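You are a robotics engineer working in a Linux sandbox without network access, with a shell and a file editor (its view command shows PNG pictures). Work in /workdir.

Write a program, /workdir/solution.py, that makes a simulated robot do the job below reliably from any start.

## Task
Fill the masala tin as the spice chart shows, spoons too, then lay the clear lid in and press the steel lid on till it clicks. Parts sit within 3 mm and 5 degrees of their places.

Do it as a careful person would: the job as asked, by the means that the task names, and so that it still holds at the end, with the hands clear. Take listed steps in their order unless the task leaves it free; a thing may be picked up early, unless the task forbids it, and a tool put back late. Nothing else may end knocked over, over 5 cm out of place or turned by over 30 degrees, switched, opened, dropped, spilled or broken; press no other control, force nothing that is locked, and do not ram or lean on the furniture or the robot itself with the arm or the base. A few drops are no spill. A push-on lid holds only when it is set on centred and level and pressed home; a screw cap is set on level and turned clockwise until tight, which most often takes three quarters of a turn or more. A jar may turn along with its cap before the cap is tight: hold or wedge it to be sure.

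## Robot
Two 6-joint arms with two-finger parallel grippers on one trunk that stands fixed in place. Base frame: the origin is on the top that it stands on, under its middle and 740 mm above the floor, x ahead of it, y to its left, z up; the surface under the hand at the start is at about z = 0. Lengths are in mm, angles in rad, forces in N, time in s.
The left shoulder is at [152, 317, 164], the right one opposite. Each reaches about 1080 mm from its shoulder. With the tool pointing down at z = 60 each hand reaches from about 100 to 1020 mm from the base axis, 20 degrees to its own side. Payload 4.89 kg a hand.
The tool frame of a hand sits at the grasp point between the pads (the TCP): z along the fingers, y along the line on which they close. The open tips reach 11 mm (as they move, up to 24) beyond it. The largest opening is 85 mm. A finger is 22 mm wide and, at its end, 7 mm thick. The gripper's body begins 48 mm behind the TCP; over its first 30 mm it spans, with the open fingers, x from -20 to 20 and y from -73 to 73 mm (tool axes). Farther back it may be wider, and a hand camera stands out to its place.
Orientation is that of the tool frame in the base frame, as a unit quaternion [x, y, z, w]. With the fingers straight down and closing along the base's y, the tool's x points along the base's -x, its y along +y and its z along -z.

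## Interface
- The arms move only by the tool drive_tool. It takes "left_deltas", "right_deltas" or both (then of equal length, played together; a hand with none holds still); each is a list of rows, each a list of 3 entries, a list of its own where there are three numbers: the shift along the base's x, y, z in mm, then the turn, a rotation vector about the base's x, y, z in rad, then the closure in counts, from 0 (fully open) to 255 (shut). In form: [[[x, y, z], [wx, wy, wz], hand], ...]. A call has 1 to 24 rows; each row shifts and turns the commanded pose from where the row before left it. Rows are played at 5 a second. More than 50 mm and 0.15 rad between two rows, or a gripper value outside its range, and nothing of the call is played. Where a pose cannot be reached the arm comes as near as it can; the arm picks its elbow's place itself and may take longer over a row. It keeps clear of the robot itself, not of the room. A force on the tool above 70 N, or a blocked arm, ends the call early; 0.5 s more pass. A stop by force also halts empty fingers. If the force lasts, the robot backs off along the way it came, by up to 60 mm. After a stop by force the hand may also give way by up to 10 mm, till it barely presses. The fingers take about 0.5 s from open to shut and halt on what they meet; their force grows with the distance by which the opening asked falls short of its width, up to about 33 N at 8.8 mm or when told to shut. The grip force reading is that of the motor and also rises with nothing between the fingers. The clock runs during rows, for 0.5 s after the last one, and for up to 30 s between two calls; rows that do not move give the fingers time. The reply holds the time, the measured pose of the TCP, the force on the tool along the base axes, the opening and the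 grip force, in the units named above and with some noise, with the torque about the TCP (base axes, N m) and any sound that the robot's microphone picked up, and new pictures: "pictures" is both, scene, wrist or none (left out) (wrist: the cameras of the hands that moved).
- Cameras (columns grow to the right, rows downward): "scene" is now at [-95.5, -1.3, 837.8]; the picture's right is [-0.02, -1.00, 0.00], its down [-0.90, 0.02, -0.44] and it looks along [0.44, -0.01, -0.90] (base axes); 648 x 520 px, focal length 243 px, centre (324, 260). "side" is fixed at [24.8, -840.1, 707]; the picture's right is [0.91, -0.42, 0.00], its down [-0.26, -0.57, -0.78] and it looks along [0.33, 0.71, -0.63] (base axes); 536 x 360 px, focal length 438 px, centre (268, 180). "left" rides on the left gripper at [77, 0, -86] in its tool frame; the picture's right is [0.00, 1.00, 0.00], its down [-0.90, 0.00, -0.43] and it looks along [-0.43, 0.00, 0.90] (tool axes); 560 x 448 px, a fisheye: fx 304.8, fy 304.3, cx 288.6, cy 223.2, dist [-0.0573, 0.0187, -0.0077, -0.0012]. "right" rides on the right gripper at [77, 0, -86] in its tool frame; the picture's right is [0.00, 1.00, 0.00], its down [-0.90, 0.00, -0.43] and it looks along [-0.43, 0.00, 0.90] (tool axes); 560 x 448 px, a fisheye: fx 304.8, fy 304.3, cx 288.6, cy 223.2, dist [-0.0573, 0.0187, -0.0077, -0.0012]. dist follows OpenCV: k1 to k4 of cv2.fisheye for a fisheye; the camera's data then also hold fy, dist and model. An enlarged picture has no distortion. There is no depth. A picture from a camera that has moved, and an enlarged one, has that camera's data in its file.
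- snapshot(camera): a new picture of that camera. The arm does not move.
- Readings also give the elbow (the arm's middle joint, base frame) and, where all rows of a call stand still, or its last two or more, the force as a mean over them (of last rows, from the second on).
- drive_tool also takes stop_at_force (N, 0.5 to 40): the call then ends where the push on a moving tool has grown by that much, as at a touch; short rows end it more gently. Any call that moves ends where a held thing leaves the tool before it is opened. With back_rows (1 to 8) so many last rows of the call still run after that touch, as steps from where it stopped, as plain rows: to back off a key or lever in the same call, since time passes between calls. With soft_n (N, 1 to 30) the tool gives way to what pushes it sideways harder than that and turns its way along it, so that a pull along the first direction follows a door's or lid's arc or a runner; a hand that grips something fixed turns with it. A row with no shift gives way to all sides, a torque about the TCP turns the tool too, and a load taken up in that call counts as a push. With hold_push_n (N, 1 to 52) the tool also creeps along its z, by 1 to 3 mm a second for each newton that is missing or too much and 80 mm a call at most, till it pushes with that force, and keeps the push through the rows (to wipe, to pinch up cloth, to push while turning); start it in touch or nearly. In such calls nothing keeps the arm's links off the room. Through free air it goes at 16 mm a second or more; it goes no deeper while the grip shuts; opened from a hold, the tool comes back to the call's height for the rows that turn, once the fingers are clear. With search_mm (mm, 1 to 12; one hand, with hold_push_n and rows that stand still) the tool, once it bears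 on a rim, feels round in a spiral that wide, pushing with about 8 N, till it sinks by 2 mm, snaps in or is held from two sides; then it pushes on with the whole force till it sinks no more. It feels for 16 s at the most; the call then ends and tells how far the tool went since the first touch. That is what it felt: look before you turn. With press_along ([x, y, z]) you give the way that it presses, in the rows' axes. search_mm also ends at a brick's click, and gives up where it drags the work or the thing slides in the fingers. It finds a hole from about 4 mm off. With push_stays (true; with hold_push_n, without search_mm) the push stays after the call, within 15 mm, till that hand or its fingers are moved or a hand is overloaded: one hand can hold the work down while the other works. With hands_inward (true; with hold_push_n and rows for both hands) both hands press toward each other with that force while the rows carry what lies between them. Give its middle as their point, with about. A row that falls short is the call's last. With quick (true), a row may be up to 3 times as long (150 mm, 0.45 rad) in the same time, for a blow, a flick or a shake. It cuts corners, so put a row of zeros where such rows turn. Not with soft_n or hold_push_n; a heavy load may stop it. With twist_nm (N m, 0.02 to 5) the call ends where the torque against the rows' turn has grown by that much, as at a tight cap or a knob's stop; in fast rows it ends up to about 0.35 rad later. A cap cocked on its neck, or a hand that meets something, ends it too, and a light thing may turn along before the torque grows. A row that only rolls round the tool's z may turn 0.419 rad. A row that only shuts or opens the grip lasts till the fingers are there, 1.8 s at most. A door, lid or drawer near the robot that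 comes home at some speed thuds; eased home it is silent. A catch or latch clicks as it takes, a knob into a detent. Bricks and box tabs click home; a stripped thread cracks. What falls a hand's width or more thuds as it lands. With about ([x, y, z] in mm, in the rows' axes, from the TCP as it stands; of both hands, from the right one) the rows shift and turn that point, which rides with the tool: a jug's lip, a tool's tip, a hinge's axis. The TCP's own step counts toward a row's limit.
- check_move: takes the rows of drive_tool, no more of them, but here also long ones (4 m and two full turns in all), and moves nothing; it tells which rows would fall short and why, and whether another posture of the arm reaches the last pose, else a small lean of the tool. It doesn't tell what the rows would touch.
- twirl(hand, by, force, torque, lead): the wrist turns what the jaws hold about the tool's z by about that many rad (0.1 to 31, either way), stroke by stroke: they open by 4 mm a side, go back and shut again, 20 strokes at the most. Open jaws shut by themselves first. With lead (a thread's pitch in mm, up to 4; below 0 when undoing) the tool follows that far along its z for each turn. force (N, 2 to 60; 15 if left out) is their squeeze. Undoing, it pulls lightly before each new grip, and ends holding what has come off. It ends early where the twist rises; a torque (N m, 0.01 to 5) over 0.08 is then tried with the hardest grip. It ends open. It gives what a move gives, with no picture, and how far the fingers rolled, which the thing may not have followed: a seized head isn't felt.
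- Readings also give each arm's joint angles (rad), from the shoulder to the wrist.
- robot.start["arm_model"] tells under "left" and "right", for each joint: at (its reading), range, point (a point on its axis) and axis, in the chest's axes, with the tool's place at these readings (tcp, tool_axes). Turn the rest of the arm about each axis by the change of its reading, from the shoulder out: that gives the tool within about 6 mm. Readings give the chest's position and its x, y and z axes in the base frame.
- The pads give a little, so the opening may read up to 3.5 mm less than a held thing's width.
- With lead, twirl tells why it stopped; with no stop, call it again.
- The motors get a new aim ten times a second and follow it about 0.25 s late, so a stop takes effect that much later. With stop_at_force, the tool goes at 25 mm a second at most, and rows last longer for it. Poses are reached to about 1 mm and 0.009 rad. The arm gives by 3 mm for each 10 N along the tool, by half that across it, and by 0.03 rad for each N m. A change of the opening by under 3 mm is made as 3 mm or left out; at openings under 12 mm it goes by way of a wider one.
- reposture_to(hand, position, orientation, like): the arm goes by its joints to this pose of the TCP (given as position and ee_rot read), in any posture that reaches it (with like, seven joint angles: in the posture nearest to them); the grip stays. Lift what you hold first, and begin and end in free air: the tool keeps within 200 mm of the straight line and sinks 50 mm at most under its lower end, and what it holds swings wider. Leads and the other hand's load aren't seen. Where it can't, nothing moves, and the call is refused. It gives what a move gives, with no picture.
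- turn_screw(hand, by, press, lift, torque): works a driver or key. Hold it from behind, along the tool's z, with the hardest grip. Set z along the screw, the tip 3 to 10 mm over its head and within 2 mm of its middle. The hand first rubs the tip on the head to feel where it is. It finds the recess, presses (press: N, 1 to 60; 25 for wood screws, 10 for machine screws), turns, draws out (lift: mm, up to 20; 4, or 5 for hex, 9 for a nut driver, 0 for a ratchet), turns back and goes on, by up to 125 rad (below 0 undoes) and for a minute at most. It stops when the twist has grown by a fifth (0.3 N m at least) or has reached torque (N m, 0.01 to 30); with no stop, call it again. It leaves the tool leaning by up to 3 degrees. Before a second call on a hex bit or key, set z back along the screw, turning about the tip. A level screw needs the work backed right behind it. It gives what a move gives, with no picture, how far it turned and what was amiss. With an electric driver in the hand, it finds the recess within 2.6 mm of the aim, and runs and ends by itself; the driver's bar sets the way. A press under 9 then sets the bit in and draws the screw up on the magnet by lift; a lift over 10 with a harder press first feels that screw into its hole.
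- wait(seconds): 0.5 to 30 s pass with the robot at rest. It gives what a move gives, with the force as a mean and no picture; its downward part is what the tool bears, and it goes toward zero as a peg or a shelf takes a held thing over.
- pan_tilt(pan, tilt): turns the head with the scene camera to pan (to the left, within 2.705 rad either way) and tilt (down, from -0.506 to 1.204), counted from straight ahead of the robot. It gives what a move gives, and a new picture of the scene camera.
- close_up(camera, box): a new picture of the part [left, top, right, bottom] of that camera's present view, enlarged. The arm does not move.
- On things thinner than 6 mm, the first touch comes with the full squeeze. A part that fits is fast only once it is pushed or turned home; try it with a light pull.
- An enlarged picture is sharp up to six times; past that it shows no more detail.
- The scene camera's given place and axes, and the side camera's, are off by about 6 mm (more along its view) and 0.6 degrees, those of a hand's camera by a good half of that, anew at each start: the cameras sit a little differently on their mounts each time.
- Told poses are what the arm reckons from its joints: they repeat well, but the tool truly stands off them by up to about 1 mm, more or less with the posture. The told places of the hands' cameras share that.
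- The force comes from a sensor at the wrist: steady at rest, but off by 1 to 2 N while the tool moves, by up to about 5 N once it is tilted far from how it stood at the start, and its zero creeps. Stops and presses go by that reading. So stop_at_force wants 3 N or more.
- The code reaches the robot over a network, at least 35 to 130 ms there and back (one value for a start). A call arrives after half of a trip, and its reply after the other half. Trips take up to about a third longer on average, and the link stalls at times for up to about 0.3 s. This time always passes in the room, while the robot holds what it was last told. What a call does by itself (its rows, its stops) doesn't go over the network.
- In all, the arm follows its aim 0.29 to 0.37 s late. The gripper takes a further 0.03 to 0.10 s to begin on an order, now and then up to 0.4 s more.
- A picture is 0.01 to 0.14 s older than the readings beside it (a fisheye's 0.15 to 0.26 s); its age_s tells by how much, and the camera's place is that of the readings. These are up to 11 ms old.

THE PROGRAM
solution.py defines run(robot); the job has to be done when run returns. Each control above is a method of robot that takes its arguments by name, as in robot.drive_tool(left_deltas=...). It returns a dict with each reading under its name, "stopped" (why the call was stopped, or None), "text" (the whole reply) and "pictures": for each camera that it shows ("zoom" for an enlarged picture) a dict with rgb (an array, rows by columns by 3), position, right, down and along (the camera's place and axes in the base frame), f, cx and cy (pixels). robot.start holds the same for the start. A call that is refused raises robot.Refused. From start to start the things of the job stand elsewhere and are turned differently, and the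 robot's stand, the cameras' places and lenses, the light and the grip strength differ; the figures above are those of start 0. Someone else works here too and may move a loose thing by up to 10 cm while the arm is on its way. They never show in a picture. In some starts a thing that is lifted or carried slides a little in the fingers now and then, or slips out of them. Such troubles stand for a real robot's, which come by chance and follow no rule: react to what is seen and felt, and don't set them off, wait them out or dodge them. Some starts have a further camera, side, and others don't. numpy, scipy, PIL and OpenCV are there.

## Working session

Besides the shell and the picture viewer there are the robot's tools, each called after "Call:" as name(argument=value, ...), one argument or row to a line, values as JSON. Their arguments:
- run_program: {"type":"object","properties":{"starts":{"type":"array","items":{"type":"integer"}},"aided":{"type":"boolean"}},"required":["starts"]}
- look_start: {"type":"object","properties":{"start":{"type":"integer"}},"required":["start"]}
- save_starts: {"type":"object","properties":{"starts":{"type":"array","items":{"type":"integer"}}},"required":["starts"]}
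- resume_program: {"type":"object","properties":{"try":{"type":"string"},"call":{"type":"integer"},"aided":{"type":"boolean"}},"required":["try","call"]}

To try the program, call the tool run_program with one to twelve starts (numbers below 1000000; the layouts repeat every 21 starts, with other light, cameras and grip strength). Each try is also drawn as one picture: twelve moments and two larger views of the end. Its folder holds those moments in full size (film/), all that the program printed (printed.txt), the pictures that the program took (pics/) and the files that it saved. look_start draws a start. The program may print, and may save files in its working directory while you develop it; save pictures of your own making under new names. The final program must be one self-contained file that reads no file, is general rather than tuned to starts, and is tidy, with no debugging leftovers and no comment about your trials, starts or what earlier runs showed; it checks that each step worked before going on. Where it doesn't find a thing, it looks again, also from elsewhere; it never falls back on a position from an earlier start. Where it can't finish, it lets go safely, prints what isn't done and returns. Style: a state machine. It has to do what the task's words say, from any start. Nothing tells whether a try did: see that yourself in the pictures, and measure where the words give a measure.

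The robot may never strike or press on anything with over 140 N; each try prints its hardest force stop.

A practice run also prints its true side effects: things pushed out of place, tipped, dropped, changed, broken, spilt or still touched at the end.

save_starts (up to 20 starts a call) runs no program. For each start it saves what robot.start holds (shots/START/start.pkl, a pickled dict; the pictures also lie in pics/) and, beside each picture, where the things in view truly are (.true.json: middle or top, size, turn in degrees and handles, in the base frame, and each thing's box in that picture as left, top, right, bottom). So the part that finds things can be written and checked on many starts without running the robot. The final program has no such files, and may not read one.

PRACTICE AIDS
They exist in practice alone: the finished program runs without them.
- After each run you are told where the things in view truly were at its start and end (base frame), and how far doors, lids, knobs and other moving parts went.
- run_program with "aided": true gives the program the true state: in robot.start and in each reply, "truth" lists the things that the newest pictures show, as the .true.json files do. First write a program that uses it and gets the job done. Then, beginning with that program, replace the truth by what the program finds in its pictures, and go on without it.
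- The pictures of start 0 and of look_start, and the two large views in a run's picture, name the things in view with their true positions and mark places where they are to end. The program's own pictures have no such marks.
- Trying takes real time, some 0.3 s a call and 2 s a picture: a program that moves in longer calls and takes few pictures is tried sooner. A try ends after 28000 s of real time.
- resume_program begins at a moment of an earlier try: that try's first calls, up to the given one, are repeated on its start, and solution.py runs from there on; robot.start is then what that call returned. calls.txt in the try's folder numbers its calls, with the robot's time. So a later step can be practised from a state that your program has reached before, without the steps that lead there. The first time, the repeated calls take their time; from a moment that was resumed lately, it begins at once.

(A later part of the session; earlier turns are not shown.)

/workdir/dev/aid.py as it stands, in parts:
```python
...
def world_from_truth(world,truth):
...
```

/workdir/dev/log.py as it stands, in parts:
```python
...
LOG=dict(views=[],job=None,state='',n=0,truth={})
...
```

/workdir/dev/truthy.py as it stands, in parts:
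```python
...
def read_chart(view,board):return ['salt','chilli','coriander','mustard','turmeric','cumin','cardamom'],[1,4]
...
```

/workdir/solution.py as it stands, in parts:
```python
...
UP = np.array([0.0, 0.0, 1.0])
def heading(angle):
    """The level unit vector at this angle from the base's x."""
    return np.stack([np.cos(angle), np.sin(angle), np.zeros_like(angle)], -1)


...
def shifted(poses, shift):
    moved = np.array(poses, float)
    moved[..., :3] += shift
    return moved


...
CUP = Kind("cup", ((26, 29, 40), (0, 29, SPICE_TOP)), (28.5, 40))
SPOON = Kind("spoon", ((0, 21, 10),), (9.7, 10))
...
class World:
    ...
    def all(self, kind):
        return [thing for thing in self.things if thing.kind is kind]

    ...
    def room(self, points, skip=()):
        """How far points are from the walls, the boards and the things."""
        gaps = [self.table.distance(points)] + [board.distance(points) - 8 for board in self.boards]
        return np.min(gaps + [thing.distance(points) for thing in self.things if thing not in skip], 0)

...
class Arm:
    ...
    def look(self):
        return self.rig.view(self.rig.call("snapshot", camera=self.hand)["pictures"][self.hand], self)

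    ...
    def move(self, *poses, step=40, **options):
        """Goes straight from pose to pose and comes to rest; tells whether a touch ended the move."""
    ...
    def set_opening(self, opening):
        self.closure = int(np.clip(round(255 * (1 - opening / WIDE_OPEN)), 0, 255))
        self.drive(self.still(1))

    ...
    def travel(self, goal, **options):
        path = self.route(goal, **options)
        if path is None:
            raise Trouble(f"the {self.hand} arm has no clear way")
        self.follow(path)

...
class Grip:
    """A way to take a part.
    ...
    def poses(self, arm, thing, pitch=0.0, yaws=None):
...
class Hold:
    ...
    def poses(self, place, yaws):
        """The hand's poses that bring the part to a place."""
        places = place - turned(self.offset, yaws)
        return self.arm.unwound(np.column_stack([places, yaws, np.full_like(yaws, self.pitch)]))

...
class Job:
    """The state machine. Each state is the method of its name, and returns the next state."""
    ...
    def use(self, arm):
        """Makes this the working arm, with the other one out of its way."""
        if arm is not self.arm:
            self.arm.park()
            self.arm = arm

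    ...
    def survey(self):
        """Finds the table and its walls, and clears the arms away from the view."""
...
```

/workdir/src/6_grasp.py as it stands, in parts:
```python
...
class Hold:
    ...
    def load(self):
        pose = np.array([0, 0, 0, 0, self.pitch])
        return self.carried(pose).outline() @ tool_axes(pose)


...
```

```bash
cd /workdir && cat src/7_job.py
```

```text
# ---------------------------------------------------------------------------------- the job

COUNTS = {TIN: 1, CUP: 7, SPOON: 2, CLEAR_LID: 1, STEEL_LID: 1}
SLOT_ORDER = (0, 3, 4, 2, 1, 5, 6)  # the leaflet's order; 0 is the middle, then clockwise from the far side


class State(Enum):
    SURVEY = auto()
    READ_CHART = auto()
    SEARCH = auto()
    CALIBRATE = auto()
    CHOOSE = auto()
    APPROACH = auto()
    GRASP = auto()
    SET_ASIDE = auto()
    PUT = auto()
    INSPECT = auto()
    NUDGE = auto()
    PRESS = auto()
    RECOVER = auto()
    FINISH = auto()


@dataclass(eq=False)
class Step:
    """One part to be put in its place; slot is where that is on the chart."""
    kind: Kind
    spice: str = ""
    slot: int = 0
    thing: Thing = None
    tries: Counter = field(default_factory=Counter)

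    def __str__(self):
        return f"{self.spice} {self.kind.name}".strip()


class Job:
    """The state machine. Each state is the method of its name, and returns the next state."""

    def __init__(self, robot):
        self.rig = Rig(robot)
        self.world = self.rig.world
        self.arm = self.world.arms[0]
        self.steps, self.step = [], None
        self.pattern_yaw = 0.0
        self.calibrated = self.closed = False
        self.placing = self.pick = self.hold = None
        self.last_seen = None
        self.troubles = []

    def run(self):
        state = State.SURVEY
        for _ in range(600):
            if state is State.FINISH:
                break
            try:
                state = getattr(self, state.name.lower())()
            except Trouble as trouble:
                print(f"{state.name.lower()}: {trouble}")
                self.troubles.append(trouble)
                state = State.RECOVER if len(self.troubles) < 25 else State.FINISH
        self.finish()

    # What is where

    @property
    def tin(self):
        return self.world.all(TIN)[0]

    def contents(self):
        held = self.hold and self.hold.thing
        return [thing for thing in self.world.things if thing.kind is not TIN and thing is not held
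                and thing.place[2] > 0 and apart(thing.place, self.tin.place) < TIN.radius]

    def missing(self):
        return [kind for kind, count in COUNTS.items() if len(self.world.all(kind)) < count]

    def target(self, step):
        place = self.tin.place + (RING_RADIUS if step.slot else 0) * heading(self.pattern_yaw - (step.slot - 1) * np.pi / 3)
        place[2] = {CUP: TIN_FLOOR, SPOON: TIN_FLOOR + SPICE_TOP}.get(step.kind) or self.world.support(step.kind, place)
        return Thing(step.kind, place, self.pattern_yaw - np.pi / 2, step.spice)

    def is_placed(self, step):
        """Whether a step's part is in its place; the margin widens once it has been corrected a few times."""
        if step.thing is None or step.thing.place[2] == 0:
            return False
        target = self.target(step)
        patience = min(step.tries["nudge"] + max(step.tries["put"] - 1, 0), 3) / 3
        margin = {CUP: 1.4, SPOON: 1.6}.get(step.kind, 2.0)
        askew = step.kind is SPOON and abs(wrap(step.thing.yaw - target.yaw)) > np.radians(3 + 1.5 * patience)
        return apart(step.thing.place, target.place) < margin + (2.7 - margin) * patience and not askew

    def use(self, arm):
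        """Makes this the working arm, with the other one out of its way."""
        if arm is not self.arm:
            self.arm.park()
            self.arm = arm

    def look_at(self, aim, distance, arms=None, turn=None):
        """Brings a hand over a point and returns its view; turn asks for a turn of the wrist."""
        yaws, pitches = np.array(list(product(around(24), np.radians([0, 20, -20, 35, -35, 50])))).T
        sight = np.linspace([77, 0, -60], [0, 0, distance], 12)[:-3]
        options = []
        for arm in arms or self.world.arms:
            poses = arm.unwound(backed_off(np.column_stack([np.tile(aim, (len(yaws), 1)), yaws, pitches]), distance))
            room, own = self.world.margins(arm, poses, WIDE_OPEN)
            own = np.minimum(own, self.world.margins(arm, poses, WIDE_OPEN, sight)[1] + 10)
            twist = Skeleton(arm.hand, poses).pan - poses[:, 3]
            costs = 400 * np.abs(pitches) + (0.2 * effort(poses, arm.pose) if turn is None else 90 * np.abs(twist - turn))
            options += [(cost + 60 * (arm is not self.arm), arm, pose)
                        for cost, pose, fits in zip(costs, poses, (room > 12) & (own > 0)) if fits]
        for _, arm, pose in sorted(options, key=lambda option: option[0])[:4]:
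            self.use(arm)
            path = arm.route(pose)
            if path:
                arm.follow(path)
                if arm.opening < WIDE_OPEN - 5:
                    arm.set_opening(WIDE_OPEN)
                return arm.look()
        return None

    def scene_close_up(self, scene, points):
        """The scene camera's enlarged view of these points."""
        pixels, size = scene.project(points), scene.free.shape[::-1]
        pixels = np.clip(pixels[np.abs(pixels).max(1) < 9000], 0, size)
        if not len(pixels) or np.ptp(pixels, axis=0).min() < 20:
            return None
        box = [*pixels.min(0).tolist(), *pixels.max(0).tolist()]
        return self.rig.view(self.rig.call("close_up", camera="scene", box=box)["pictures"]["zoom"])

    def scene(self, pan=0.0, tilt=1.15):
        return self.rig.view(self.rig.call("pan_tilt", pan=pan, tilt=tilt)["pictures"]["scene"])

    def note_tin(self, view):
        """Measures the tin and what is in it; returns those of them that were not found."""
        tin, contents = self.tin, self.contents()
        found = measure(view, tin) or refind(view, self.world, tin)
        if found is None:
            return [tin]
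        for thing in contents:
            thing.place = thing.place + found.place - tin.place
        tin.place = found.place
        covered = [thing for thing in contents if thing.kind in (CLEAR_LID, STEEL_LID)]
        unseen = []
        for thing in covered[-1:] or contents:
            found = measure(view, thing)
            if found is None:
                unseen.append(thing)
            else:
                thing.place, thing.yaw = found.place, found.yaw
        return unseen

    def forget(self, thing):
        self.last_seen = thing.place
        self.world.things.remove(thing)
        for step in self.steps:
            if step.thing is thing:
                step.thing = None

    # The states

    def survey(self):
        """Finds the table and its walls, and clears the arms away from the view."""
        self.world.table = find_table([self.scene()])
        for arm in self.world.arms:
            arm.set_opening(WIDE_OPEN)
            arm.choose_rest()
        self.world.table = find_table([self.scene(0.5), self.scene()])
        self.pattern_yaw = self.world.table.yaw
        return State.READ_CHART

    def read_chart(self):
        """Finds the two boards and turns the chart into the list of steps."""
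        for pan in (self.world.table.yaw, self.world.table.yaw - 0.4, self.world.table.yaw + 0.4):
            scene = self.scene(pan, 0.9)
            self.world.boards = find_boards(scene, self.world.table)
            if not self.world.boards:
                continue
            self.world.table.reach_under(self.world.boards)
            chart = self.world.boards[0]
            view = self.scene_close_up(scene, chart.corners(25))
            reading = view and read_chart(view, chart)
            if reading:
                spices, with_spoon = reading
                self.steps = ([Step(CUP, spices[slot], slot) for slot in SLOT_ORDER]
                              + [Step(SPOON, spices[slot], slot) for slot in with_spoon]
                              + [Step(CLEAR_LID), Step(STEEL_LID)])
                return State.SEARCH
        raise Trouble("the spice chart could not be read")

    def search(self):
        """Looks over the table until every part is accounted for."""
        cells = grid([-120, -760], [680, 800], 20)
        wanted = (self.world.table.inset(cells) > 20) & (length(cells) > 80)
        for board in self.world.boards:
            wanted &= board.distance(cells) > 20
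        for shoulder in SHOULDERS.values():
            wanted &= apart(cells, shoulder) > 115
        weight = np.exp(-apart(cells, np.array([280, 0]) if self.last_seen is None else self.last_seen)
                        / (500 if self.last_seen is None else 120))

        def take_in(view):
            if view is not None:
                take_stock(view, self.world, self.missing())
                seen = view.sample(cells)[1] & view.sample(cells + 40 * UP)[1] & (view.grain(cells) < 2)
                unseen[ndimage.binary_erosion(seen, iterations=2, border_value=1)] = False

        unseen = wanted.copy()
        if not self.calibrated:
            scene = self.scene()
            for y in (-300, 0, 300):
                take_in(self.scene_close_up(scene, grid([-60, y - 260], [641, y + 261], 20).reshape(-1, 3)))
            for arm in self.world.arms:
                take_in(arm.look())
        for distance in (220, 150):
            for _ in range(14):
                if not self.missing():
                    name_cups(self.world)
                    return State.CHOOSE if self.calibrated else State.CALIBRATE
                if not unseen.any():
                    break
                need = ndimage.gaussian_filter(unseen * weight, 3) * unseen
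                aim = cells[np.unravel_index(np.argmax(need), need.shape)]
                take_in(self.look_at(aim, distance))
                unseen[apart(cells, aim) < 50] = False
            unseen = wanted.copy()
        print("Not found:", ", ".join(kind.name for kind in self.missing()))
        return State.FINISH

    def calibrate(self):
        """Learns how each hand's camera sits on its mount, from views of the tin's rim from all sides."""
        for arm in sorted(self.world.arms, key=lambda arm: arm is not self.arm):
            arm.camera_error, sightings = np.zeros(6), []
            for turn, distance in ((2.2, 150), (1.1, 60), (0, 170), (-1.1, 60), (-2.2, 110)):
                view = self.look_at(self.tin.place + TIN.height * UP, distance, [arm], turn)
                if view is not None and not self.note_tin(view):
                    sightings.append((view, arm.axes, replace(self.tin)))
            arm.camera_error = fit_camera(sightings)
        self.calibrated = True
        return State.CHOOSE

    def choose(self):
        """Takes the first step that is not done."""
        if self.missing():
            return State.SEARCH
        self.bind_parts()
        lidded = any(step.kind is CLEAR_LID and step.thing in self.contents() for step in self.steps)
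        open_steps = [step for step in self.steps[-2 if lidded else 0:] if not self.is_placed(step)]
        if not open_steps:
            return State.PRESS
        self.step = step = open_steps[0]
        if step.tries["put"] > 7 or step.tries["nudge"] > 7 or step.tries["approach"] > 24:
            return State.FINISH
        if step.kind is CUP and step.thing in self.contents() and apart(step.thing.place, self.target(step).place) < 15:
            return State.NUDGE
        return State.APPROACH

    def bind_parts(self):
        for step in self.steps:
            if step.kind is CUP:
                step.thing = next(cup for cup in self.world.all(CUP) if cup.spice == step.spice)
            elif step.thing is None:
                spare = [thing for thing in self.world.all(step.kind) if all(thing is not each.thing for each in self.steps)]
                step.thing = min(spare, key=lambda thing: apart(thing.place, self.target(step).place))

    def approach(self):
        """Brings the open hand just over the part, and checks that the part is where it was."""
        thing = self.step.thing
        self.step.tries["approach"] += 1
        self.placing = Placing(self.world, thing, self.target(self.step))
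        self.pick, path = self.reachable(self.placing.picks(thing)) or self.reachable(
            shifting_picks(self.world, thing)) or (None, None)
        if self.pick is None:
            raise Trouble(f"the {thing} is out of reach")
        arm, grip = self.arm, self.pick.grip
        arm.follow(path)
        arm.set_opening(self.pick.opening)
        for _ in range(3):
            before, view = replace(thing), arm.look()
            found = measure(view, thing) or refind(view, self.world, thing)
            if found is None:
                self.forget(thing)
                return State.SEARCH
            thing.place, thing.yaw = found.place, found.yaw
            take_stock(view, self.world, skip=[thing])
            turn = wrap(thing.yaw - before.yaw) if grip is BY_HANDLE else 0.0
            if apart(thing.place, before.place) > 12 or abs(turn) > 0.3:
                return State.CHOOSE
            self.pick.pose = grip.poses(arm, thing, self.pick.pose[4], self.pick.pose[3:4] + turn)[0]
            if apart(thing.place, before.place) < 3 and abs(turn) < 0.1:
                name_cups(self.world)
                return State.GRASP if thing.kind is not CUP or thing.spice == self.step.spice else State.CHOOSE
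            arm.move(grip.hover(self.pick.pose))
        return State.CHOOSE

    def reachable(self, picks):
        """The best pick that its arm has a way to, with that way."""
        for pick in varied(picks, 6):
            self.use(pick.arm)
            path = pick.arm.route(pick.grip.hover(pick.pose), then=[pick.pose, shifted(pick.pose, 14 * UP)],
                                  opening=max(pick.opening, pick.arm.opening))
            if path:
                return pick, path
        return None

    def grasp(self):
        """Lowers the fingers round the part, shuts them if it is between them, and lifts it a little."""
        arm, pick, thing = self.arm, self.pick, self.pick.thing
        hover = pick.grip.hover(pick.pose)
        if arm.move(hover, pick.pose, step=5, stop_at_force=6) and effort(arm.pose, pick.pose) > 3:
            arm.move(hover)
            raise Trouble(f"the fingers met something on the way to the {thing}")
        found = measure(arm.look(), thing)
        if found is None or apart(found.place, thing.place) > 2.5:
            arm.move(hover)
            return State.APPROACH
        arm.set_opening(0)
        if not pick.grip.holds(arm.opening):
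            arm.set_opening(pick.opening)
            arm.move(hover)
            raise Trouble(f"the fingers did not close on the {thing}")
        self.hold = Hold.at(arm, thing, pick.grip, arm.pose)
        arm.move(shifted(arm.pose, 14 * UP), step=7)
        return State.PUT if pick.direct else State.SET_ASIDE

    def check_hold(self, view):
        """Measures how the part lies in the hand; tells whether that is still much as it was taken."""
        hold, pose = self.hold, self.arm.pose
        found = measure_held(view, hold.carried(pose)) if hold.grip.holds(self.arm.opening) else None
        if found is None:
            return False
        taken = Hold.at(self.arm, hold.thing, hold.grip, self.pick.pose)
        self.hold = replace(Hold.at(self.arm, found, hold.grip, pose), thing=hold.thing)
        return length(self.hold.offset - taken.offset) < 4

    def carry(self, goal, then):
        """Takes the held part to a pose, if it can without passing over other loose parts."""
        hold = self.hold
        loose = [thing for thing in self.world.things
                 if thing is not hold.thing and apart(thing.place, self.tin.place) > TIN.radius]

        def beside_loose_parts(poses):
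            places = poses[:, :3] + turned(hold.offset, poses[:, 3])
            return np.min([apart(places, thing.place) - thing.kind.radius for thing in loose], 0) - hold.thing.kind.radius + 14

        options = dict(load=hold.load(), skip=[hold.thing], then=then)
        path = loose and self.arm.route(goal, also=beside_loose_parts, **options) or self.arm.route(goal, **options)
        if path:
            self.arm.follow(path, step=22)
        return bool(path)

    def lower(self, pose, beyond=4):
        """Lowers the held part until it bears on something; returns how far short of the pose that was."""
        self.arm.move(shifted(pose, -beyond * UP), step=4, stop_at_force=4)
        return self.arm.position[2] - pose[2]

    def let_go(self, opening):
        thing, found = self.hold.thing, self.hold.carried(self.arm.pose)
        self.arm.set_opening(opening)
        thing.place, thing.yaw = np.r_[found.place[:2], self.world.support(thing.kind, found.place)], found.yaw
        self.hold = None

    def set_aside(self):
        """Puts the held part on a free spot, to be taken again with a better grip."""
        hold = self.hold
        for _, pose in zip(range(5), spots_aside(self.world, hold, self.placing)):
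            if self.carry(shifted(pose, 14 * UP), [pose, hold.grip.hover(pose)]):
                self.lower(pose, beyond=14)
                self.let_go(hold.grip.opening)
                self.arm.move(hold.grip.hover(self.arm.pose))
                return State.APPROACH
        raise Trouble(f"there is no free spot for the {hold.thing}")

    def put_poses(self, yaws=None):
        """The poses that leave the held part in its place, best first."""
        hold, target = self.hold, self.target(self.step)
        if hold.thing.kind is SPOON:
            yaws = np.array([target.yaw - hold.turn])
        poses = hold.poses(target.place, around(240) if yaws is None else yaws)
        scores = rate_puts(self.world, self.arm, poses, hold.thing, hold.grip, target, -2.5)
        scores -= 0.4 * np.abs(poses[:, 3] - self.arm.pose[3])
        return [poses[index] for index in np.argsort(-scores) if np.isfinite(scores[index])]

    def put(self):
        """Carries the part over its place, lines it up by sight, and sets it down."""
        arm, step = self.arm, self.step
        step.tries["put"] += 1
        if not self.check_hold(arm.look()):
            return State.SET_ASIDE
        for pose in self.put_poses()[:60:15]:
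            if self.carry(over_tin(pose, self.target(step)), [pose]):
                break
        else:
            return State.SET_ASIDE
        for _ in range(4):
            view = arm.look()
            self.note_tin(view)
            poses = self.check_hold(view) and self.put_poses(pose[3] + np.radians(np.arange(-8, 9)))
            if not poses:
                return State.SET_ASIDE
            pose, above = poses[0], over_tin(poses[0], self.target(step))
            lined_up = effort(above, arm.pose) < 8
            arm.move(above)
            if lined_up:
                if self.lower(pose) < 2.5 + 8 * (step.kind is STEEL_LID):
                    self.let_go(self.hold.grip.width + RELEASE)
                    arm.move(shifted(arm.pose, 20 * UP), step=8)
                    return State.INSPECT
                arm.move(above, step=15)
        return State.SET_ASIDE

    def inspect(self):
        """Looks at the tin from above and measures everything in it."""
        arm = self.arm
        arm.move(shifted(arm.pose, max(0, TIN.height + 55 - arm.pose[2]) * UP))
        for turn in (None, 1.2, -1.2):
            view = self.look_at(self.tin.place + TIN.height * UP, 75, [arm], turn)
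            unseen = self.note_tin(view) if view is not None else [self.tin]
            if not unseen:
                return State.CHOOSE
        for thing in unseen:
            self.forget(thing)
        return State.SEARCH

    def nudge(self):
        """Slides a cup in the tin to its place by spreading the fingertips inside it."""
        step, cup, target = self.step, self.step.thing, self.target(self.step)
        step.tries["nudge"] += 1
        spread = 2 * (np.sqrt(CUP.rings[0][0] ** 2 - FINGER_HALF_WIDTH ** 2) - 7) + 0.8
        height = (CUP.height - 5.5 + tip_reach(spread)) * UP
        for arm, turn in product(sorted(self.world.arms, key=lambda arm: arm is not self.arm), (0.5, -0.5)):
            yaw = bearing(target.place - cup.place) + turn * np.pi
            start, end = arm.unwound(np.array([[*(thing.place + height), yaw, 0] for thing in (cup, target)]))
            above = shifted(start, 45 * UP)
            if self.world.margins(arm, np.array([above, start, end]), spread)[1].min() < 0:
                continue
            self.use(arm)
            path = arm.route(above, then=[start, end])
            if path:
                arm.follow(path)
                arm.set_opening(20)
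                if not arm.move(start, step=5, stop_at_force=5):
                    arm.move(end, step=3)
                    arm.set_opening(spread)
                    arm.set_opening(24)
                return State.INSPECT
        raise Trouble(f"the {cup} is out of reach")

    def press(self):
        """Presses on the steel lid's knob with the shut fingers until the lid clicks home."""
        self.step = step = self.steps[-1]
        step.tries["press"] += 1
        if step.tries["press"] > 4:
            return State.FINISH
        arm = self.arm
        knob = arm.unwound(np.array([[*(step.thing.place + (STEEL_LID.height + tip_reach(0)) * UP), arm.pose[3], 0]]))[0]
        above = shifted(knob, 25 * UP)
        arm.set_opening(0)
        arm.travel(above)
        arm.move(shifted(knob, -8 * UP), step=3, stop_at_force=4)
        reply = arm.drive(arm.still(20), hold_push_n=50)
        self.closed = "click" in reply["text"]
        arm.take_aim(arm.pose)
        arm.move(above)
        return State.FINISH if self.closed else State.INSPECT

    def recover(self):
        """Gets the hand into a known state after something went wrong."""
        arm, hold = self.arm, self.hold
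        if not self.steps:
            return State.SURVEY if len(self.troubles) < 3 else State.FINISH
        if hold and hold.grip.holds(arm.opening):
            return State.SET_ASIDE
        if hold:
            hold.thing.place = hold.carried(arm.pose).place
            self.forget(hold.thing)
            self.hold = None
        if arm.pose[2] < 110:
            arm.move(backed_off(arm.pose, (110 - arm.pose[2]) / np.cos(arm.pose[4])), step=15)
        return State.CHOOSE if self.calibrated else State.SEARCH

    def finish(self):
        """Leaves the hands empty and clear, and tells what is not done."""
        try:
            if self.hold:
                self.lower(shifted(self.arm.pose, -self.hold.carried(self.arm.pose).place[2] * UP))
                self.let_go(self.hold.grip.width + 2 * RELEASE)
                self.arm.move(backed_off(self.arm.pose, 50), step=15)
            self.arm.park()
        except Trouble as trouble:
            print(f"The hand could not be cleared: {trouble}")
        if self.closed:
            print("The tin is filled and closed.")
        elif self.steps and not self.missing():
            left = [f"place the {step}" for step in self.steps if not self.is_placed(step)]
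            print("Not done:", ", ".join(left + ["press the steel lid on"]))
        else:
            print("Not done: the tin is not filled and closed.")


def run(robot):
    Job(robot).run()
```

```bash
cd /workdir && for f in dev/build.sh dev/log.py dev/aid.py dev/truthy.py dev/load.py dev/t_plan.py; do echo "#### $f"; cat $f; done
```

```text
#### dev/build.sh
#!/bin/bash
# build.sh truth | log | final
cd /workdir
case $1 in
 truth) cat src/*.py dev/aid.py dev/truthy.py dev/log.py > solution.py;;
 log) cat src/*.py dev/log.py $2 > solution.py;;
 final) cat src/*.py > solution.py;;
esac
python3 -m py_compile solution.py && wc -l solution.py
#### dev/log.py


# ---- development logging
import pickle,time
np.set_printoptions(suppress=True,precision=1,linewidth=200)
LOG=dict(views=[],job=None,state='',n=0,truth={})
_call=Rig.call
def _logged_call(self,control,**a):
    r=_call(self,control,**a);LOG['n']+=1
    if isinstance(r,dict):
        if r.get('truth') and r.get('pictures'):LOG['now']=r['truth']
        if control=='drive_tool' and ('hold_push_n' in a or any(w in r['text'] for w in('click','thud','sound','heard'))):print('   TEXT',[l for l in r['text'].split('\n') if not l.startswith(('left_','right_','chest','head','time'))][:6])
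    return r
Rig.call=_logged_call
_view=Rig.view
def _logged_view(self,picture,arm=None):
    v=_view(self,picture,arm);v.truth=LOG.get('now',[]);j=LOG['job']
    v.index=len(LOG['views'])
    LOG['views'].append(dict(pic={k:(cv2.imencode('.png',x)[1] if k=='rgb' else x) for k,x in picture.items()},truth=v.truth,hand=arm and arm.hand,state=LOG['state'],call=LOG['n'],
        readings={k:x for k,x in self.readings.items() if k.endswith(('position','ee_rot','grip_width'))},err=arm and arm.camera_error.copy(),
        step=str(j.step),held=j.hold and (str(j.hold.thing),j.hold.carried(j.arm.pose).place,j.hold.carried(j.arm.pose).yaw),
        things=[(t.kind.name,t.spice,t.place.copy(),t.yaw) for t in self.world.things],table=self.world.table and (self.world.table.yaw,self.world.table.low,self.world.table.high)))
    return v
Rig.view=_logged_view
def _wrap_state(name):
    f=getattr(Job,name)
    def g(self):
        LOG['state']=name;t0=time.process_time();n0=LOG['n']
        try:return f(self)
        finally:
            if name!='choose':
                x=''
                if name=='approach' and self.pick:x=f'{self.pick.arm.hand} {self.pick.pose*[1,1,1,57.3,57.3]} w{self.pick.grip.width} a{self.pick.grip.ahead} o{self.pick.opening} direct {self.pick.direct} s{self.pick.score:.0f}'
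                if name=='inspect' and self.world.all(TIN):x=' '.join(f'{s.spice[:4]}{s.kind.name[:2]}:{apart(s.thing.place,self.target(s).place):.1f}'+('/%.1fdeg'%np.degrees(wrap(s.thing.yaw-self.target(s).yaw)) if s.kind is SPOON else '') for s in self.steps if s.thing and s.thing.place[2]>0)
                if name=='grasp':x='w %.1f'%self.arm.opening
                print(f"[{n0}] t{self.rig.readings['time_s']:.0f} cpu{time.process_time()-t0:.1f} {name} {self.step} {x}")
    setattr(Job,name,g)
for _s in State:_wrap_state(_s.name.lower())
_lower=Job.lower
def _l(self,pose,**k):
    r=_lower(self,pose,**k);print('   lower short %.1f'%r,'xy err',self.arm.position[:2]-pose[:2],'F',self.arm.reading('force'));return r
Job.lower=_l
_ch=Job.check_hold
def _c(self,view):
    o=self.hold.offset;r=_ch(self,view)
    if not r or length(self.hold.offset-o)>1.5:print('   hold',r,self.hold.offset-o,'w',self.arm.opening)
    return r
Job.check_hold=_c
def run(robot):
    job=LOG['job']=Job(robot)
    try:job.run()
    finally:pickle.dump(LOG['views'],open('views.pkl','wb'))
#### dev/aid.py


# ---- development aid: truth
KINDS={'masala tin':TIN,'clear inner lid':CLEAR_LID,'masala tin lid':STEEL_LID,'spice spoon':SPOON}
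def world_from_truth(world,truth):
    world.things,world.boards=[],[]
    for t in truth:
        c=np.array(t['centre'],float);n=t['name']
        if n in('masala tin leaflet','spice chart'):
            yaw=np.radians(t['yaw']+90);world.boards.append(Board(t['size'][0],np.r_[c[:2],0]-92*heading(yaw),yaw))
        elif n in KINDS or n.endswith(' cup'):
            world.things.append(Thing(KINDS.get(n,CUP),np.r_[c[:2],t['foot_top_z'][0]],np.radians(t['yaw']),n[:-4] if n.endswith(' cup') else ''))
#### dev/truthy.py


# ---- truth in place of vision
def _true(view):
    w=World();world_from_truth(w,view.truth);return w
def _near(view,thing,r):
    c=[t for t in _true(view).things if t.kind is thing.kind and apart(t.place,thing.place)<r]
    return min(c,key=lambda t:apart(t.place,thing.place)) if c else None
def measure(view,thing):
    t=_near(view,thing,8)
    if t is not None:t.place[2]=thing.place[2]
    return t
def measure_held(view,thing):
    for t in view.truth:
        if apart(np.array(t['centre'],float),thing.place)<12 and KINDS.get(t['name'],CUP) is thing.kind and abs(t['centre'][2]-thing.kind.height/2-thing.place[2])<20:
            if t['tilt']>2:print('   true tilt',t['tilt'])
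            return Thing(thing.kind,np.array(t['centre'],float)-thing.kind.height/2*UP,np.radians(t['yaw']))
def refind(view,world,thing):
    c=[t for t in _true(view).things if t.kind is thing.kind and apart(t.place,thing.place)<140 and (t.spice==thing.spice) and not any(o is not thing and o.kind is t.kind and apart(o.place,t.place)<10 for o in world.things)]
    if c:
        c[0].place[2]=world.support(thing.kind,c[0].place);print('   moved',thing,thing.place,c[0].place);return c[0]
def take_stock(view,world,kinds=(),skip=()):
    for t in _true(view).things:
        if t.kind in kinds and not any(o.kind is t.kind and apart(o.place,t.place)<20 for o in world.things) and view.sees(t.place[None])[0]:
            t.place[2]=world.support(t.kind,t.place);world.things.append(t)
def name_cups(world):pass
def find_boards(view,table):
    w=World();world_from_truth(w,LOG['job'].rig.robot.start['truth']);b=sorted(w.boards,key=lambda b:b.width);return b if len(b)==2 else []
def read_chart(view,board):return ['salt','chilli','coriander','mustard','turmeric','cumin','cardamom'],[1,4]
def fit_camera(s):return np.zeros(6)
#### dev/load.py
"""exec all src parts into this namespace"""
import glob,pickle,json,sys,os
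sys.path.insert(0,'/workdir/dev')
for _f in sorted(glob.glob('/workdir/src/*.py')):
    exec(compile(open(_f).read(),_f,'exec'))
from things import things as true_things
from tile import tile
def shot(s): return pickle.load(open(f'/workdir/shots/{s}/start.pkl','rb'))
def pose_from(reply,h):
    A=Rotation.from_quat(reply[h+'_ee_rot']).as_matrix()
    return np.r_[reply[h+'_position'],np.arctan2(-A[0,1],A[1,1]),np.arctan2(A[2,0],-A[2,2])]
def caps_from(reply):
    return MAST+[c for h in SIDES for c in Skeleton(h,pose_from(reply,h)).capsules(reply[h+'_grip_width'])]
#### dev/t_plan.py
from load import *
exec(open('/workdir/dev/aid.py').read())
import time
class Fake:
    class Refused(Exception):pass
    def __init__(s,st):s.start=st
def put(rig,arm,p):
    rig.readings[arm.hand+'_position']=p[:3];rig.readings[arm.hand+'_ee_rot']=Rotation.from_matrix(tool_axes(p)).as_quat()
ORDER=[('salt',None),('mustard',-120),('turmeric',180),('coriander',-60),('chilli',0),('cumin',120),('cardamom',60)]
for s in map(int,sys.argv[1:]):
    st=shot(s);rig=Rig(Fake(st));W=rig.world;t0=time.time()
    W.table=find_table([rig.view(st['pictures']['scene'])]);W.table.high[0]+=150
    world_from_truth(W,true_things(s))
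    if len(W.things)<12:print(s,'incomplete',len(W.things))
    for a in W.arms:put(rig,a,np.array([430,SIDES[a.hand]*(450 if a.hand=='left' else 560),400,0,0.]))
    tin=W.all(TIN)[0];cups={c.spice:c for c in W.all(CUP)};steps=[]
    for n,ang in ORDER:
        if n in cups:steps.append((cups[n],Thing(CUP,tin.place+4*UP+(0 if ang is None else 60.5*heading(W.table.yaw+np.radians(ang))))))
    for sp,ang in zip(W.all(SPOON),(0,180)):steps.append((sp,Thing(SPOON,tin.place+28*UP+60.5*heading(W.table.yaw+np.radians(ang)),W.table.yaw-np.pi/2)))
    steps+=[(l,Thing(l.kind,tin.place+z*UP)) for k,z in((CLEAR_LID,44),(STEEL_LID,53)) for l in W.all(k)]
    out=[]
    for th,tg in steps:
        try:pl=Placing(W,th,tg)
        except Trouble as e:out.append('NOROOM '+str(th));continue
        P=varied(pl.picks(th),3);gi=GRIPS_TO_PLACE[th.kind].index(pl.grip)
        if P:
            if gi or P[0].opening!=pl.grip.opening:out.append(f'{th}:g{gi},o{P[0].opening}')
        else:
            P=varied(shifting_picks(W,th),3)
            if not P:out.append(f'NOPICK {th} {th.place[:2]}')
            else:
                p=P[0];h=Hold.at(p.arm,th,p.grip,p.pose);put(rig,p.arm,p.pose)
                sp=next(spots_aside(W,h,pl),None);a=p.arm
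                out.append(f'{th}:{p.arm.hand[0]}{np.degrees(p.pose[4]):.0f}{"w" if p.grip is BY_WALL else "b" if p.grip is BY_BOWL else ""},{p.score:.0f}>'+('NOSPOT' if sp is None else '%.0f'%apart(sp,th.place)))
                put(rig,a,np.array([430,SIDES[a.hand]*(450 if a.hand=='left' else 560),400,0,0.]))
        th.place=tg.place
    print(s,'%.0fs'%(time.time()-t0),' | '.join(out).replace(' cup',''))
```

```bash
cd /workdir && ls runs/020_start1 && grep -v "^   lower" runs/020_start1/printed.txt | sed -n 1,200p | cut -c1-220 | awk '/spoon/{f=1} f' | head -50
```

```text
calls.txt
film
film.png
pics
printed.txt
solution.py
views.pkl
[241] t319 cpu0.1 approach chilli spoon left [373.1 415.2  27.5 -20.    0. ] w8 a0.0 o30 direct True s25
[245] t324 cpu0.0 grasp chilli spoon w 8.0
[249] t335 cpu0.2 put chilli spoon 
[257] t340 cpu0.1 inspect chilli spoon saltcu:1.0 mustcu:0.6 turmcu:0.4 coricu:0.8 chilcu:2.7 cumicu:0.7 cardcu:1.6 chilsp:2.0/-4.0deg
[262] t353 cpu0.0 nudge chilli cup 
[267] t357 cpu0.1 inspect chilli cup saltcu:1.0 mustcu:0.6 turmcu:0.4 coricu:0.8 chilcu:2.7 cumicu:0.7 cardcu:1.6 chilsp:2.0/-4.0deg
[272] t363 cpu0.0 nudge chilli cup 
[276] t367 cpu0.1 inspect chilli cup saltcu:1.0 mustcu:0.6 turmcu:0.4 coricu:0.8 chilcu:2.7 cumicu:0.7 cardcu:1.6 chilsp:2.0/-4.0deg
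[281] t377 cpu0.0 nudge chilli cup 
[288] t381 cpu0.1 inspect chilli cup saltcu:1.0 mustcu:0.6 turmcu:0.4 coricu:0.8 chilcu:1.3 cumicu:0.7 cardcu:1.6 chilsp:3.3/-4.0deg
   moved spoon [336. 183.  28.] [310. 187.   4.]
[293] t386 cpu0.1 approach chilli spoon left [ 334.4  173.6   55.5 -100.     0. ] w8 a0.0 o14 direct True s-2
[297] t386 cpu2.8 approach chilli spoon 
approach: the spoon is out of reach
[297] t391 cpu0.0 recover chilli spoon 
[298] t391 cpu2.8 approach chilli spoon 
approach: the spoon is out of reach
[298] t391 cpu0.0 recover chilli spoon 
[298] t391 cpu2.8 approach chilli spoon 
approach: the spoon is out of reach
[298] t391 cpu0.0 recover chilli spoon 
[298] t391 cpu2.8 approach chilli spoon 
approach: the spoon is out of reach
[298] t391 cpu0.0 recover chilli spoon 
[298] t391 cpu2.8 approach chilli spoon 
approach: the spoon is out of reach
[298] t391 cpu0.0 recover chilli spoon 
[298] t391 cpu2.8 approach chilli spoon 
approach: the spoon is out of reach
[298] t391 cpu0.0 recover chilli spoon 
[298] t391 cpu2.8 approach chilli spoon 
approach: the spoon is out of reach
[298] t391 cpu0.0 recover chilli spoon 
[298] t391 cpu2.8 approach chilli spoon 
approach: the spoon is out of reach
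[298] t391 cpu0.0 recover chilli spoon 
[298] t391 cpu2.8 approach chilli spoon 
approach: the spoon is out of reach
[298] t391 cpu0.0 recover chilli spoon 
[298] t391 cpu2.8 approach chilli spoon 
approach: the spoon is out of reach
[298] t391 cpu0.0 recover chilli spoon 
[298] t391 cpu2.7 approach chilli spoon 
approach: the spoon is out of reach
[298] t391 cpu0.0 recover chilli spoon 
[298] t391 cpu2.8 approach chilli spoon 
approach: the spoon is out of reach
[298] t391 cpu0.0 recover chilli spoon 
[298] t391 cpu2.8 approach chilli spoon 
approach: the spoon is out of reach
```

```bash
cd /workdir && cat > dev/trace.py <<'E'
import pickle,sys,numpy as np
V=pickle.load(open(sys.argv[1]+'/views.pkl','rb'));a,b=int(sys.argv[2]),int(sys.argv[3])
for i,v in enumerate(V):
    if a<=v['call']<=b:
        h=v['hand'];print(i,v['call'],v['state'],h,h and v['readings'][h+'_position'],h and v['readings'][h+'_grip_width'],[(t['name'][:9],t['centre'],t['yaw']) for t in v['truth'] if any(k==t['name'] or (k in t['name'] and k!='masala tin') for k in sys.argv[4:])])
E
python3 dev/trace.py runs/020_start1 238 299 'masala tin' chilli spoon; sed -n 286,299p runs/020_start1/calls.txt | cut -c1-300
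```

```text
59 241 inspect left [275.8, 185.8, 141.0] 85.2 [('masala ti', [276.0, 186.0, 33.0], -96.0), ('chilli cu', [337.0, 180.0, 24.0], 170.0), ('spice spo', [480.0, 447.0, 5.0], -5.0), ('spice spo', [382.0, 412.0, 5.0], 160.0)]
60 245 approach left [372.9, 414.9, 46.1] 29.6 [('masala ti', [276.0, 186.0, 33.0], -96.0), ('chilli cu', [337.0, 180.0, 24.0], 170.0), ('spice spo', [480.0, 447.0, 5.0], -5.0), ('spice spo', [382.0, 412.0, 5.0], 160.0)]
61 247 grasp left [373.1, 415.1, 27.9] 29.6 [('masala ti', [276.0, 186.0, 33.0], -96.0), ('chilli cu', [337.0, 180.0, 24.0], 170.0), ('spice spo', [480.0, 447.0, 5.0], -5.0), ('spice spo', [382.0, 412.0, 5.0], 160.0)]
62 250 put left [372.7, 415.0, 42.2] 8.0 [('masala ti', [276.0, 186.0, 33.0], -96.0), ('chilli cu', [337.0, 180.0, 24.0], 170.0), ('spice spo', [480.0, 447.0, 5.0], -5.0), ('spice spo', [382.0, 412.0, 20.0], 160.0)]
63 253 put left [335.2, 169.8, 106.0] 8.0 [('masala ti', [276.0, 186.0, 33.0], -96.0), ('chilli cu', [337.0, 180.0, 24.0], 170.0), ('spice spo', [480.0, 447.0, 5.0], -5.0), ('spice spo', [336.0, 180.0, 83.0], -96.0)]
64 262 inspect left [276.2, 186.3, 140.5] 84.8 [('masala ti', [276.0, 186.0, 33.0], -96.0), ('chilli cu', [336.0, 177.0, 24.0], 169.0), ('spice spo', [480.0, 447.0, 5.0], -5.0), ('spice spo', [335.0, 178.0, 33.0], -100.0)]
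65 272 inspect left [275.5, 186.3, 140.7] 85.2 [('masala ti', [276.0, 186.0, 33.0], -96.0), ('chilli cu', [336.0, 177.0, 24.0], 169.0), ('spice spo', [480.0, 447.0, 5.0], -5.0), ('spice spo', [335.0, 178.0, 33.0], -100.0)]
66 281 inspect left [276.0, 186.6, 140.5] 85.2 [('masala ti', [276.0, 186.0, 33.0], -96.0), ('chilli cu', [336.0, 177.0, 24.0], 169.0), ('spice spo', [480.0, 447.0, 5.0], -5.0), ('spice spo', [335.0, 178.0, 33.0], -100.0)]
67 293 inspect left [275.9, 186.0, 140.8] 84.8 [('masala ti', [276.0, 186.0, 33.0], -96.0), ('chilli cu', [336.0, 181.0, 24.0], 169.0), ('spice spo', [480.0, 447.0, 5.0], -5.0), ('spice spo', [336.0, 183.0, 33.0], -100.0)]
68 297 approach left [333.9, 173.8, 73.6] 14.0 [('masala ti', [248.0, 190.0, 33.0], -95.0), ('chilli cu', [310.0, 185.0, 24.0], 170.0), ('spice spo', [480.0, 447.0, 5.0], -5.0), ('spice spo', [310.0, 187.0, 33.0], -99.0)]
286 374.3 s drive_tool
287 375.8 s drive_tool
288 377.0 s drive_tool
289 378.4 s drive_tool
290 378.5 s check_move
291 379.9 s drive_tool
292 381.2 s drive_tool
293 381.3 s snapshot
294 381.4 s check_move
295 385.1 s drive_tool
296 386.5 s drive_tool
297 386.6 s snapshot
298 390.9 s drive_tool
299 421.0 s check_move
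```

```bash
cd /workdir && cat dev/tile.py && cat > dev/showv.py <<'E'
import pickle,sys,cv2,numpy as np
sys.path.insert(0,'dev')
V=pickle.load(open(sys.argv[1]+'/views.pkl','rb'))
ims=[]
for i in map(int,sys.argv[2:]):
    im=cv2.imdecode(V[i]['pic']['rgb'],1)[...,::-1].copy();im=cv2.resize(im,(560,448)) if im.shape[:2]!=(448,560) else im
    cv2.putText(im,f"{i} {V[i]['state']}",(5,18),0,0.6,(0,0,255),2);ims.append(im)
while len(ims)%3 and len(ims)>3:ims.append(ims[0]*0)
cv2.imwrite('v/show.png',np.vstack([np.hstack(ims[k:k+3]) for k in range(0,len(ims),3)]))
E
python3 dev/showv.py runs/020_start1 59 60 61 62 63 64
```

```text
import sys,cv2,numpy as np
def tile(files,out,cols=3,size=460):
    ims=[]
    for f in files:
        im=cv2.imread(f) if isinstance(f,str) else f
        k=size/max(im.shape[:2]); im=cv2.resize(im,None,fx=k,fy=k,interpolation=cv2.INTER_AREA if k<1 else cv2.INTER_CUBIC)
        c=np.zeros((size,size,3),np.uint8);c[:im.shape[0],:im.shape[1]]=im
        if isinstance(f,str):cv2.putText(c,f.split('/')[-1][:-4],(3,14),0,.45,(0,255,255),1)
        ims.append(c)
    while len(ims)%cols: ims.append(ims[0]*0)
    cv2.imwrite(out,np.vstack([np.hstack(ims[i:i+cols]) for i in range(0,len(ims),cols)]))
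if __name__=='__main__':
    tile(sys.argv[4:],sys.argv[1],int(sys.argv[2]),int(sys.argv[3]))
```

View /workdir/v/show.png

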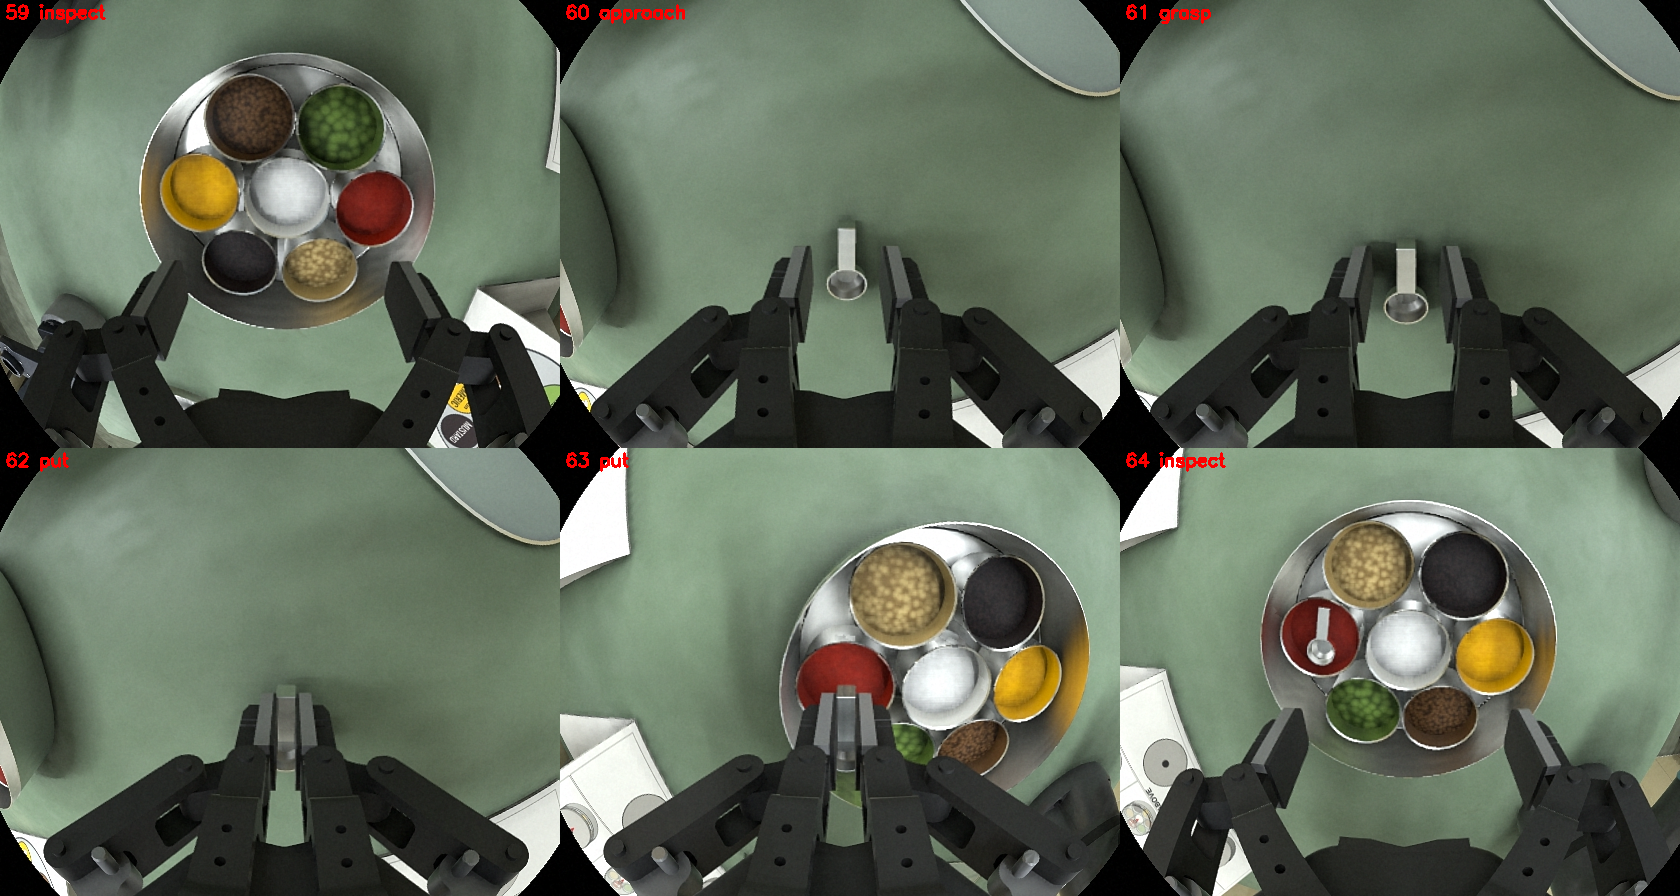

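```bash
cd /workdir && cat > dev/x_env.py <<'E'

def run(robot):
    job=LOG['job']=Job(robot);job.survey();job.read_chart()
    W=job.world;world_from_truth(W,robot.start['truth']+[t for v in LOG['views'] for t in v['truth'] if t['name'] not in [u['name'] for u in robot.start['truth']]][:0])
    arm=W.arms[1];job.use(arm)
    cup=max([c for c in W.all(CUP) if c.place[1]<50 and 200<c.place[0]<480],key=lambda c:W.room(c.place[None]+20*UP,[c])[0])
    print(cup,cup.place)
    def where():
        v=arm.look();return next(np.array(t['centre'],float) for t in v.truth if t['name']==str(cup))
    p=np.r_[cup.place[:2],100,0,0];arm.travel(p);sign=1
    for w,d in [(8,12.5),(8,9),(8,6),(12,12.5),(12,9),(12,7.5),(12,6),(16,12.5),(16,9),(16,6),(12,3)]:
        arm.set_opening(30);arm.set_opening(w)
        c=where();z=40-d+24
        p=np.r_[c[:2],75,0,0];q=np.r_[c[:2],z,0,0];r=q+[sign*19,0,0,0,0]
        arm.move(p,q,r,step=4);t=arm.position;wd=arm.opening;arm.move(shifted(r,[-sign*4,0,0]),shifted(r,[-sign*4,0,20]),step=6)
        e=where();print('w',wd,'depth %.1f'%(64-t[2]),'tcp from cup middle %.1f'%(sign*(t[0]-e[0])),'dy %.1f'%(t[1]-e[1]));sign=-sign
    pickle.dump(LOG['views'],open('views.pkl','wb'))
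E
cat src/*.py dev/aid.py dev/truthy.py dev/log.py dev/x_env.py > solution.py
```

```text
(no output)
```

Call:
run_program(
  starts=[0],
  aided=true,
)

```text
start 0: the program ran to its end; ended at 107 s after 81 calls; force stops 0; side effects: none; picture: runs/021_start0/film.png
truly, at the start (base frame, mm): masala tin middle [300.0, 27.0, 33.0], turned -90.0 degrees; salt cup middle [454.0, -195.0, 20.0], turned -123.0 degrees; turmeric cup middle [288.0, -204.0, 20.0], turned -134.0 degrees; mustard cup middle [506.0, 125.0, 20.0], turned -104.0 degrees; coriander cup middle [128.0, 239.0, 20.0], turned -9.0 degrees; chilli cup middle [145.0, 83.0, 20.0], turned -47.0 degrees; cardamom cup middle [319.0, 175.0, 20.0], turned 91.0 degrees; cumin cup middle [451.0, -62.0, 20.0], turned -159.0 degrees; spice spoon middle [203.0, -96.0, 5.0], turned -8.0 degrees; spice spoon middle [301.0, 473.0, 5.0], turned -162.0 degrees; clear inner lid middle [331.0, 313.0, 9.0], turned -179.0 degrees; masala tin lid middle [338.0, -436.0, 18.0], turned 4.0 degrees; spice chart middle [625.0, -144.0, 133.0], turned -83.0 degrees; masala tin leaflet middle [662.0, 247.0, 133.0], turned -90.0 degrees
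truly, at the end (base frame, mm): masala tin middle [300.0, 27.0, 33.0], turned -90.0 degrees; salt cup middle [454.0, -195.0, 20.0], turned -123.0 degrees; turmeric cup middle [296.0, -203.0, 20.0], turned -128.0 degrees; mustard cup middle [506.0, 125.0, 20.0], turned -104.0 degrees; coriander cup middle [128.0, 239.0, 20.0], turned -9.0 degrees; chilli cup middle [145.0, 83.0, 20.0], turned -47.0 degrees; cardamom cup middle [319.0, 175.0, 20.0], turned 91.0 degrees; cumin cup middle [451.0, -62.0, 20.0], turned -159.0 degrees; spice spoon middle [203.0, -96.0, 5.0], turned -8.0 degrees; spice spoon middle [301.0, 473.0, 5.0], turned -162.0 degrees; clear inner lid middle [331.0, 313.0, 9.0], turned -179.0 degrees; masala tin lid middle [338.0, -436.0, 18.0], turned 4.0 degrees; spice chart middle [625.0, -144.0, 133.0], turned -83.0 degrees
[0] t14 cpu0.5 survey None 
[11] t16 cpu0.1 read_chart None 
turmeric cup [ 288. -204.    0.]
w 8.8 depth 12.7 tcp from cup middle 11.3 dy -0.1
w 7.7 depth 8.8 tcp from cup middle 12.5 dy -0.1
w 7.2 depth 5.7 tcp from cup middle 12.1 dy 0.1
w 12.0 depth 12.4 tcp from cup middle 10.0 dy 0.2
w 12.0 depth 8.8 tcp from cup middle 10.3 dy -0.5
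w 12.0 depth 6.8 tcp from cup middle 10.7 dy 0.3
w 12.0 depth 5.9 tcp from cup middle 10.7 dy -0.5
w 16.0 depth 12.3 tcp from cup middle 7.6 dy 0.1
w 16.0 depth 8.3 tcp from cup middle 8.4 dy 0.1
w 16.0 depth 5.7 tcp from cup middle 9.8 dy 0.4
w 12.0 depth 3.0 tcp from cup middle 10.8 dy -0.4
```

```bash
cd /workdir && cat > dev/x_env.py <<'E'

def run(robot):
    job=LOG['job']=Job(robot);job.survey();job.read_chart()
    W=job.world;world_from_truth(W,robot.start['truth'])
    arm=W.arms[1];job.use(arm)
    cup=next(c for c in W.all(CUP) if c.spice=='turmeric');sp=min(W.all(SPOON),key=lambda s:s.place[1])
    def where():
        v=arm.look();c=next(np.array(t['centre'],float) for t in v.truth if t['name']==str(cup))
        s=min([t for t in v.truth if t['name']=='spice spoon'],key=lambda t:t['centre'][1]);return c,np.array(s['centre'],float),s['yaw'],s['tilt']
    g=Grip(8,30,10,6.5,along=9.5)
    p=g.poses(arm,sp,0,np.array([sp.yaw]))[0];arm.set_opening(30);arm.travel(shifted(p,20*UP));arm.move(p,step=5);arm.set_opening(0)
    arm.move(shifted(p,60*UP));
    c=cup.place
    for w,drop,al in [(12,0,9.5),(11.3,0,9.5),(12.7,0,9.5),(12.7,2.5,9.5),(11.3,2.5,8.5),(12,0,8),(12.3,0,8.5)]:
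        q=np.r_[c[0]+al,c[1],p[2]+24+drop,0,0];arm.move(shifted(q,25*UP));arm.move(q,step=4)
        a=where();arm.set_opening(w);w1=arm.opening;b=where();t=arm.position;arm.move(shifted(q,25*UP),step=8);d=where()
        print(w,drop,al,'tcp',t-a[0],'w',w1,'| before',a[1]-a[0],a[2:],'| release cup',b[0]-a[0],'sp',b[1]-a[1],b[2:],'| lift cup',d[0]-a[0],'sp',d[1]-a[1],d[2:])
        c=d[0];q=np.r_[d[1][:2]+9.5*heading(np.radians(d[2]))[:2],p[2]+24,np.radians(d[2]),0];arm.move(shifted(q,25*UP),q,step=6);arm.set_opening(0);arm.move(shifted(q,25*UP),step=8);c=where()[0]
    pickle.dump(LOG['views'],open('views.pkl','wb'))
E
cat src/*.py dev/aid.py dev/truthy.py dev/log.py dev/x_env.py > solution.py
```

```text
(no output)
```

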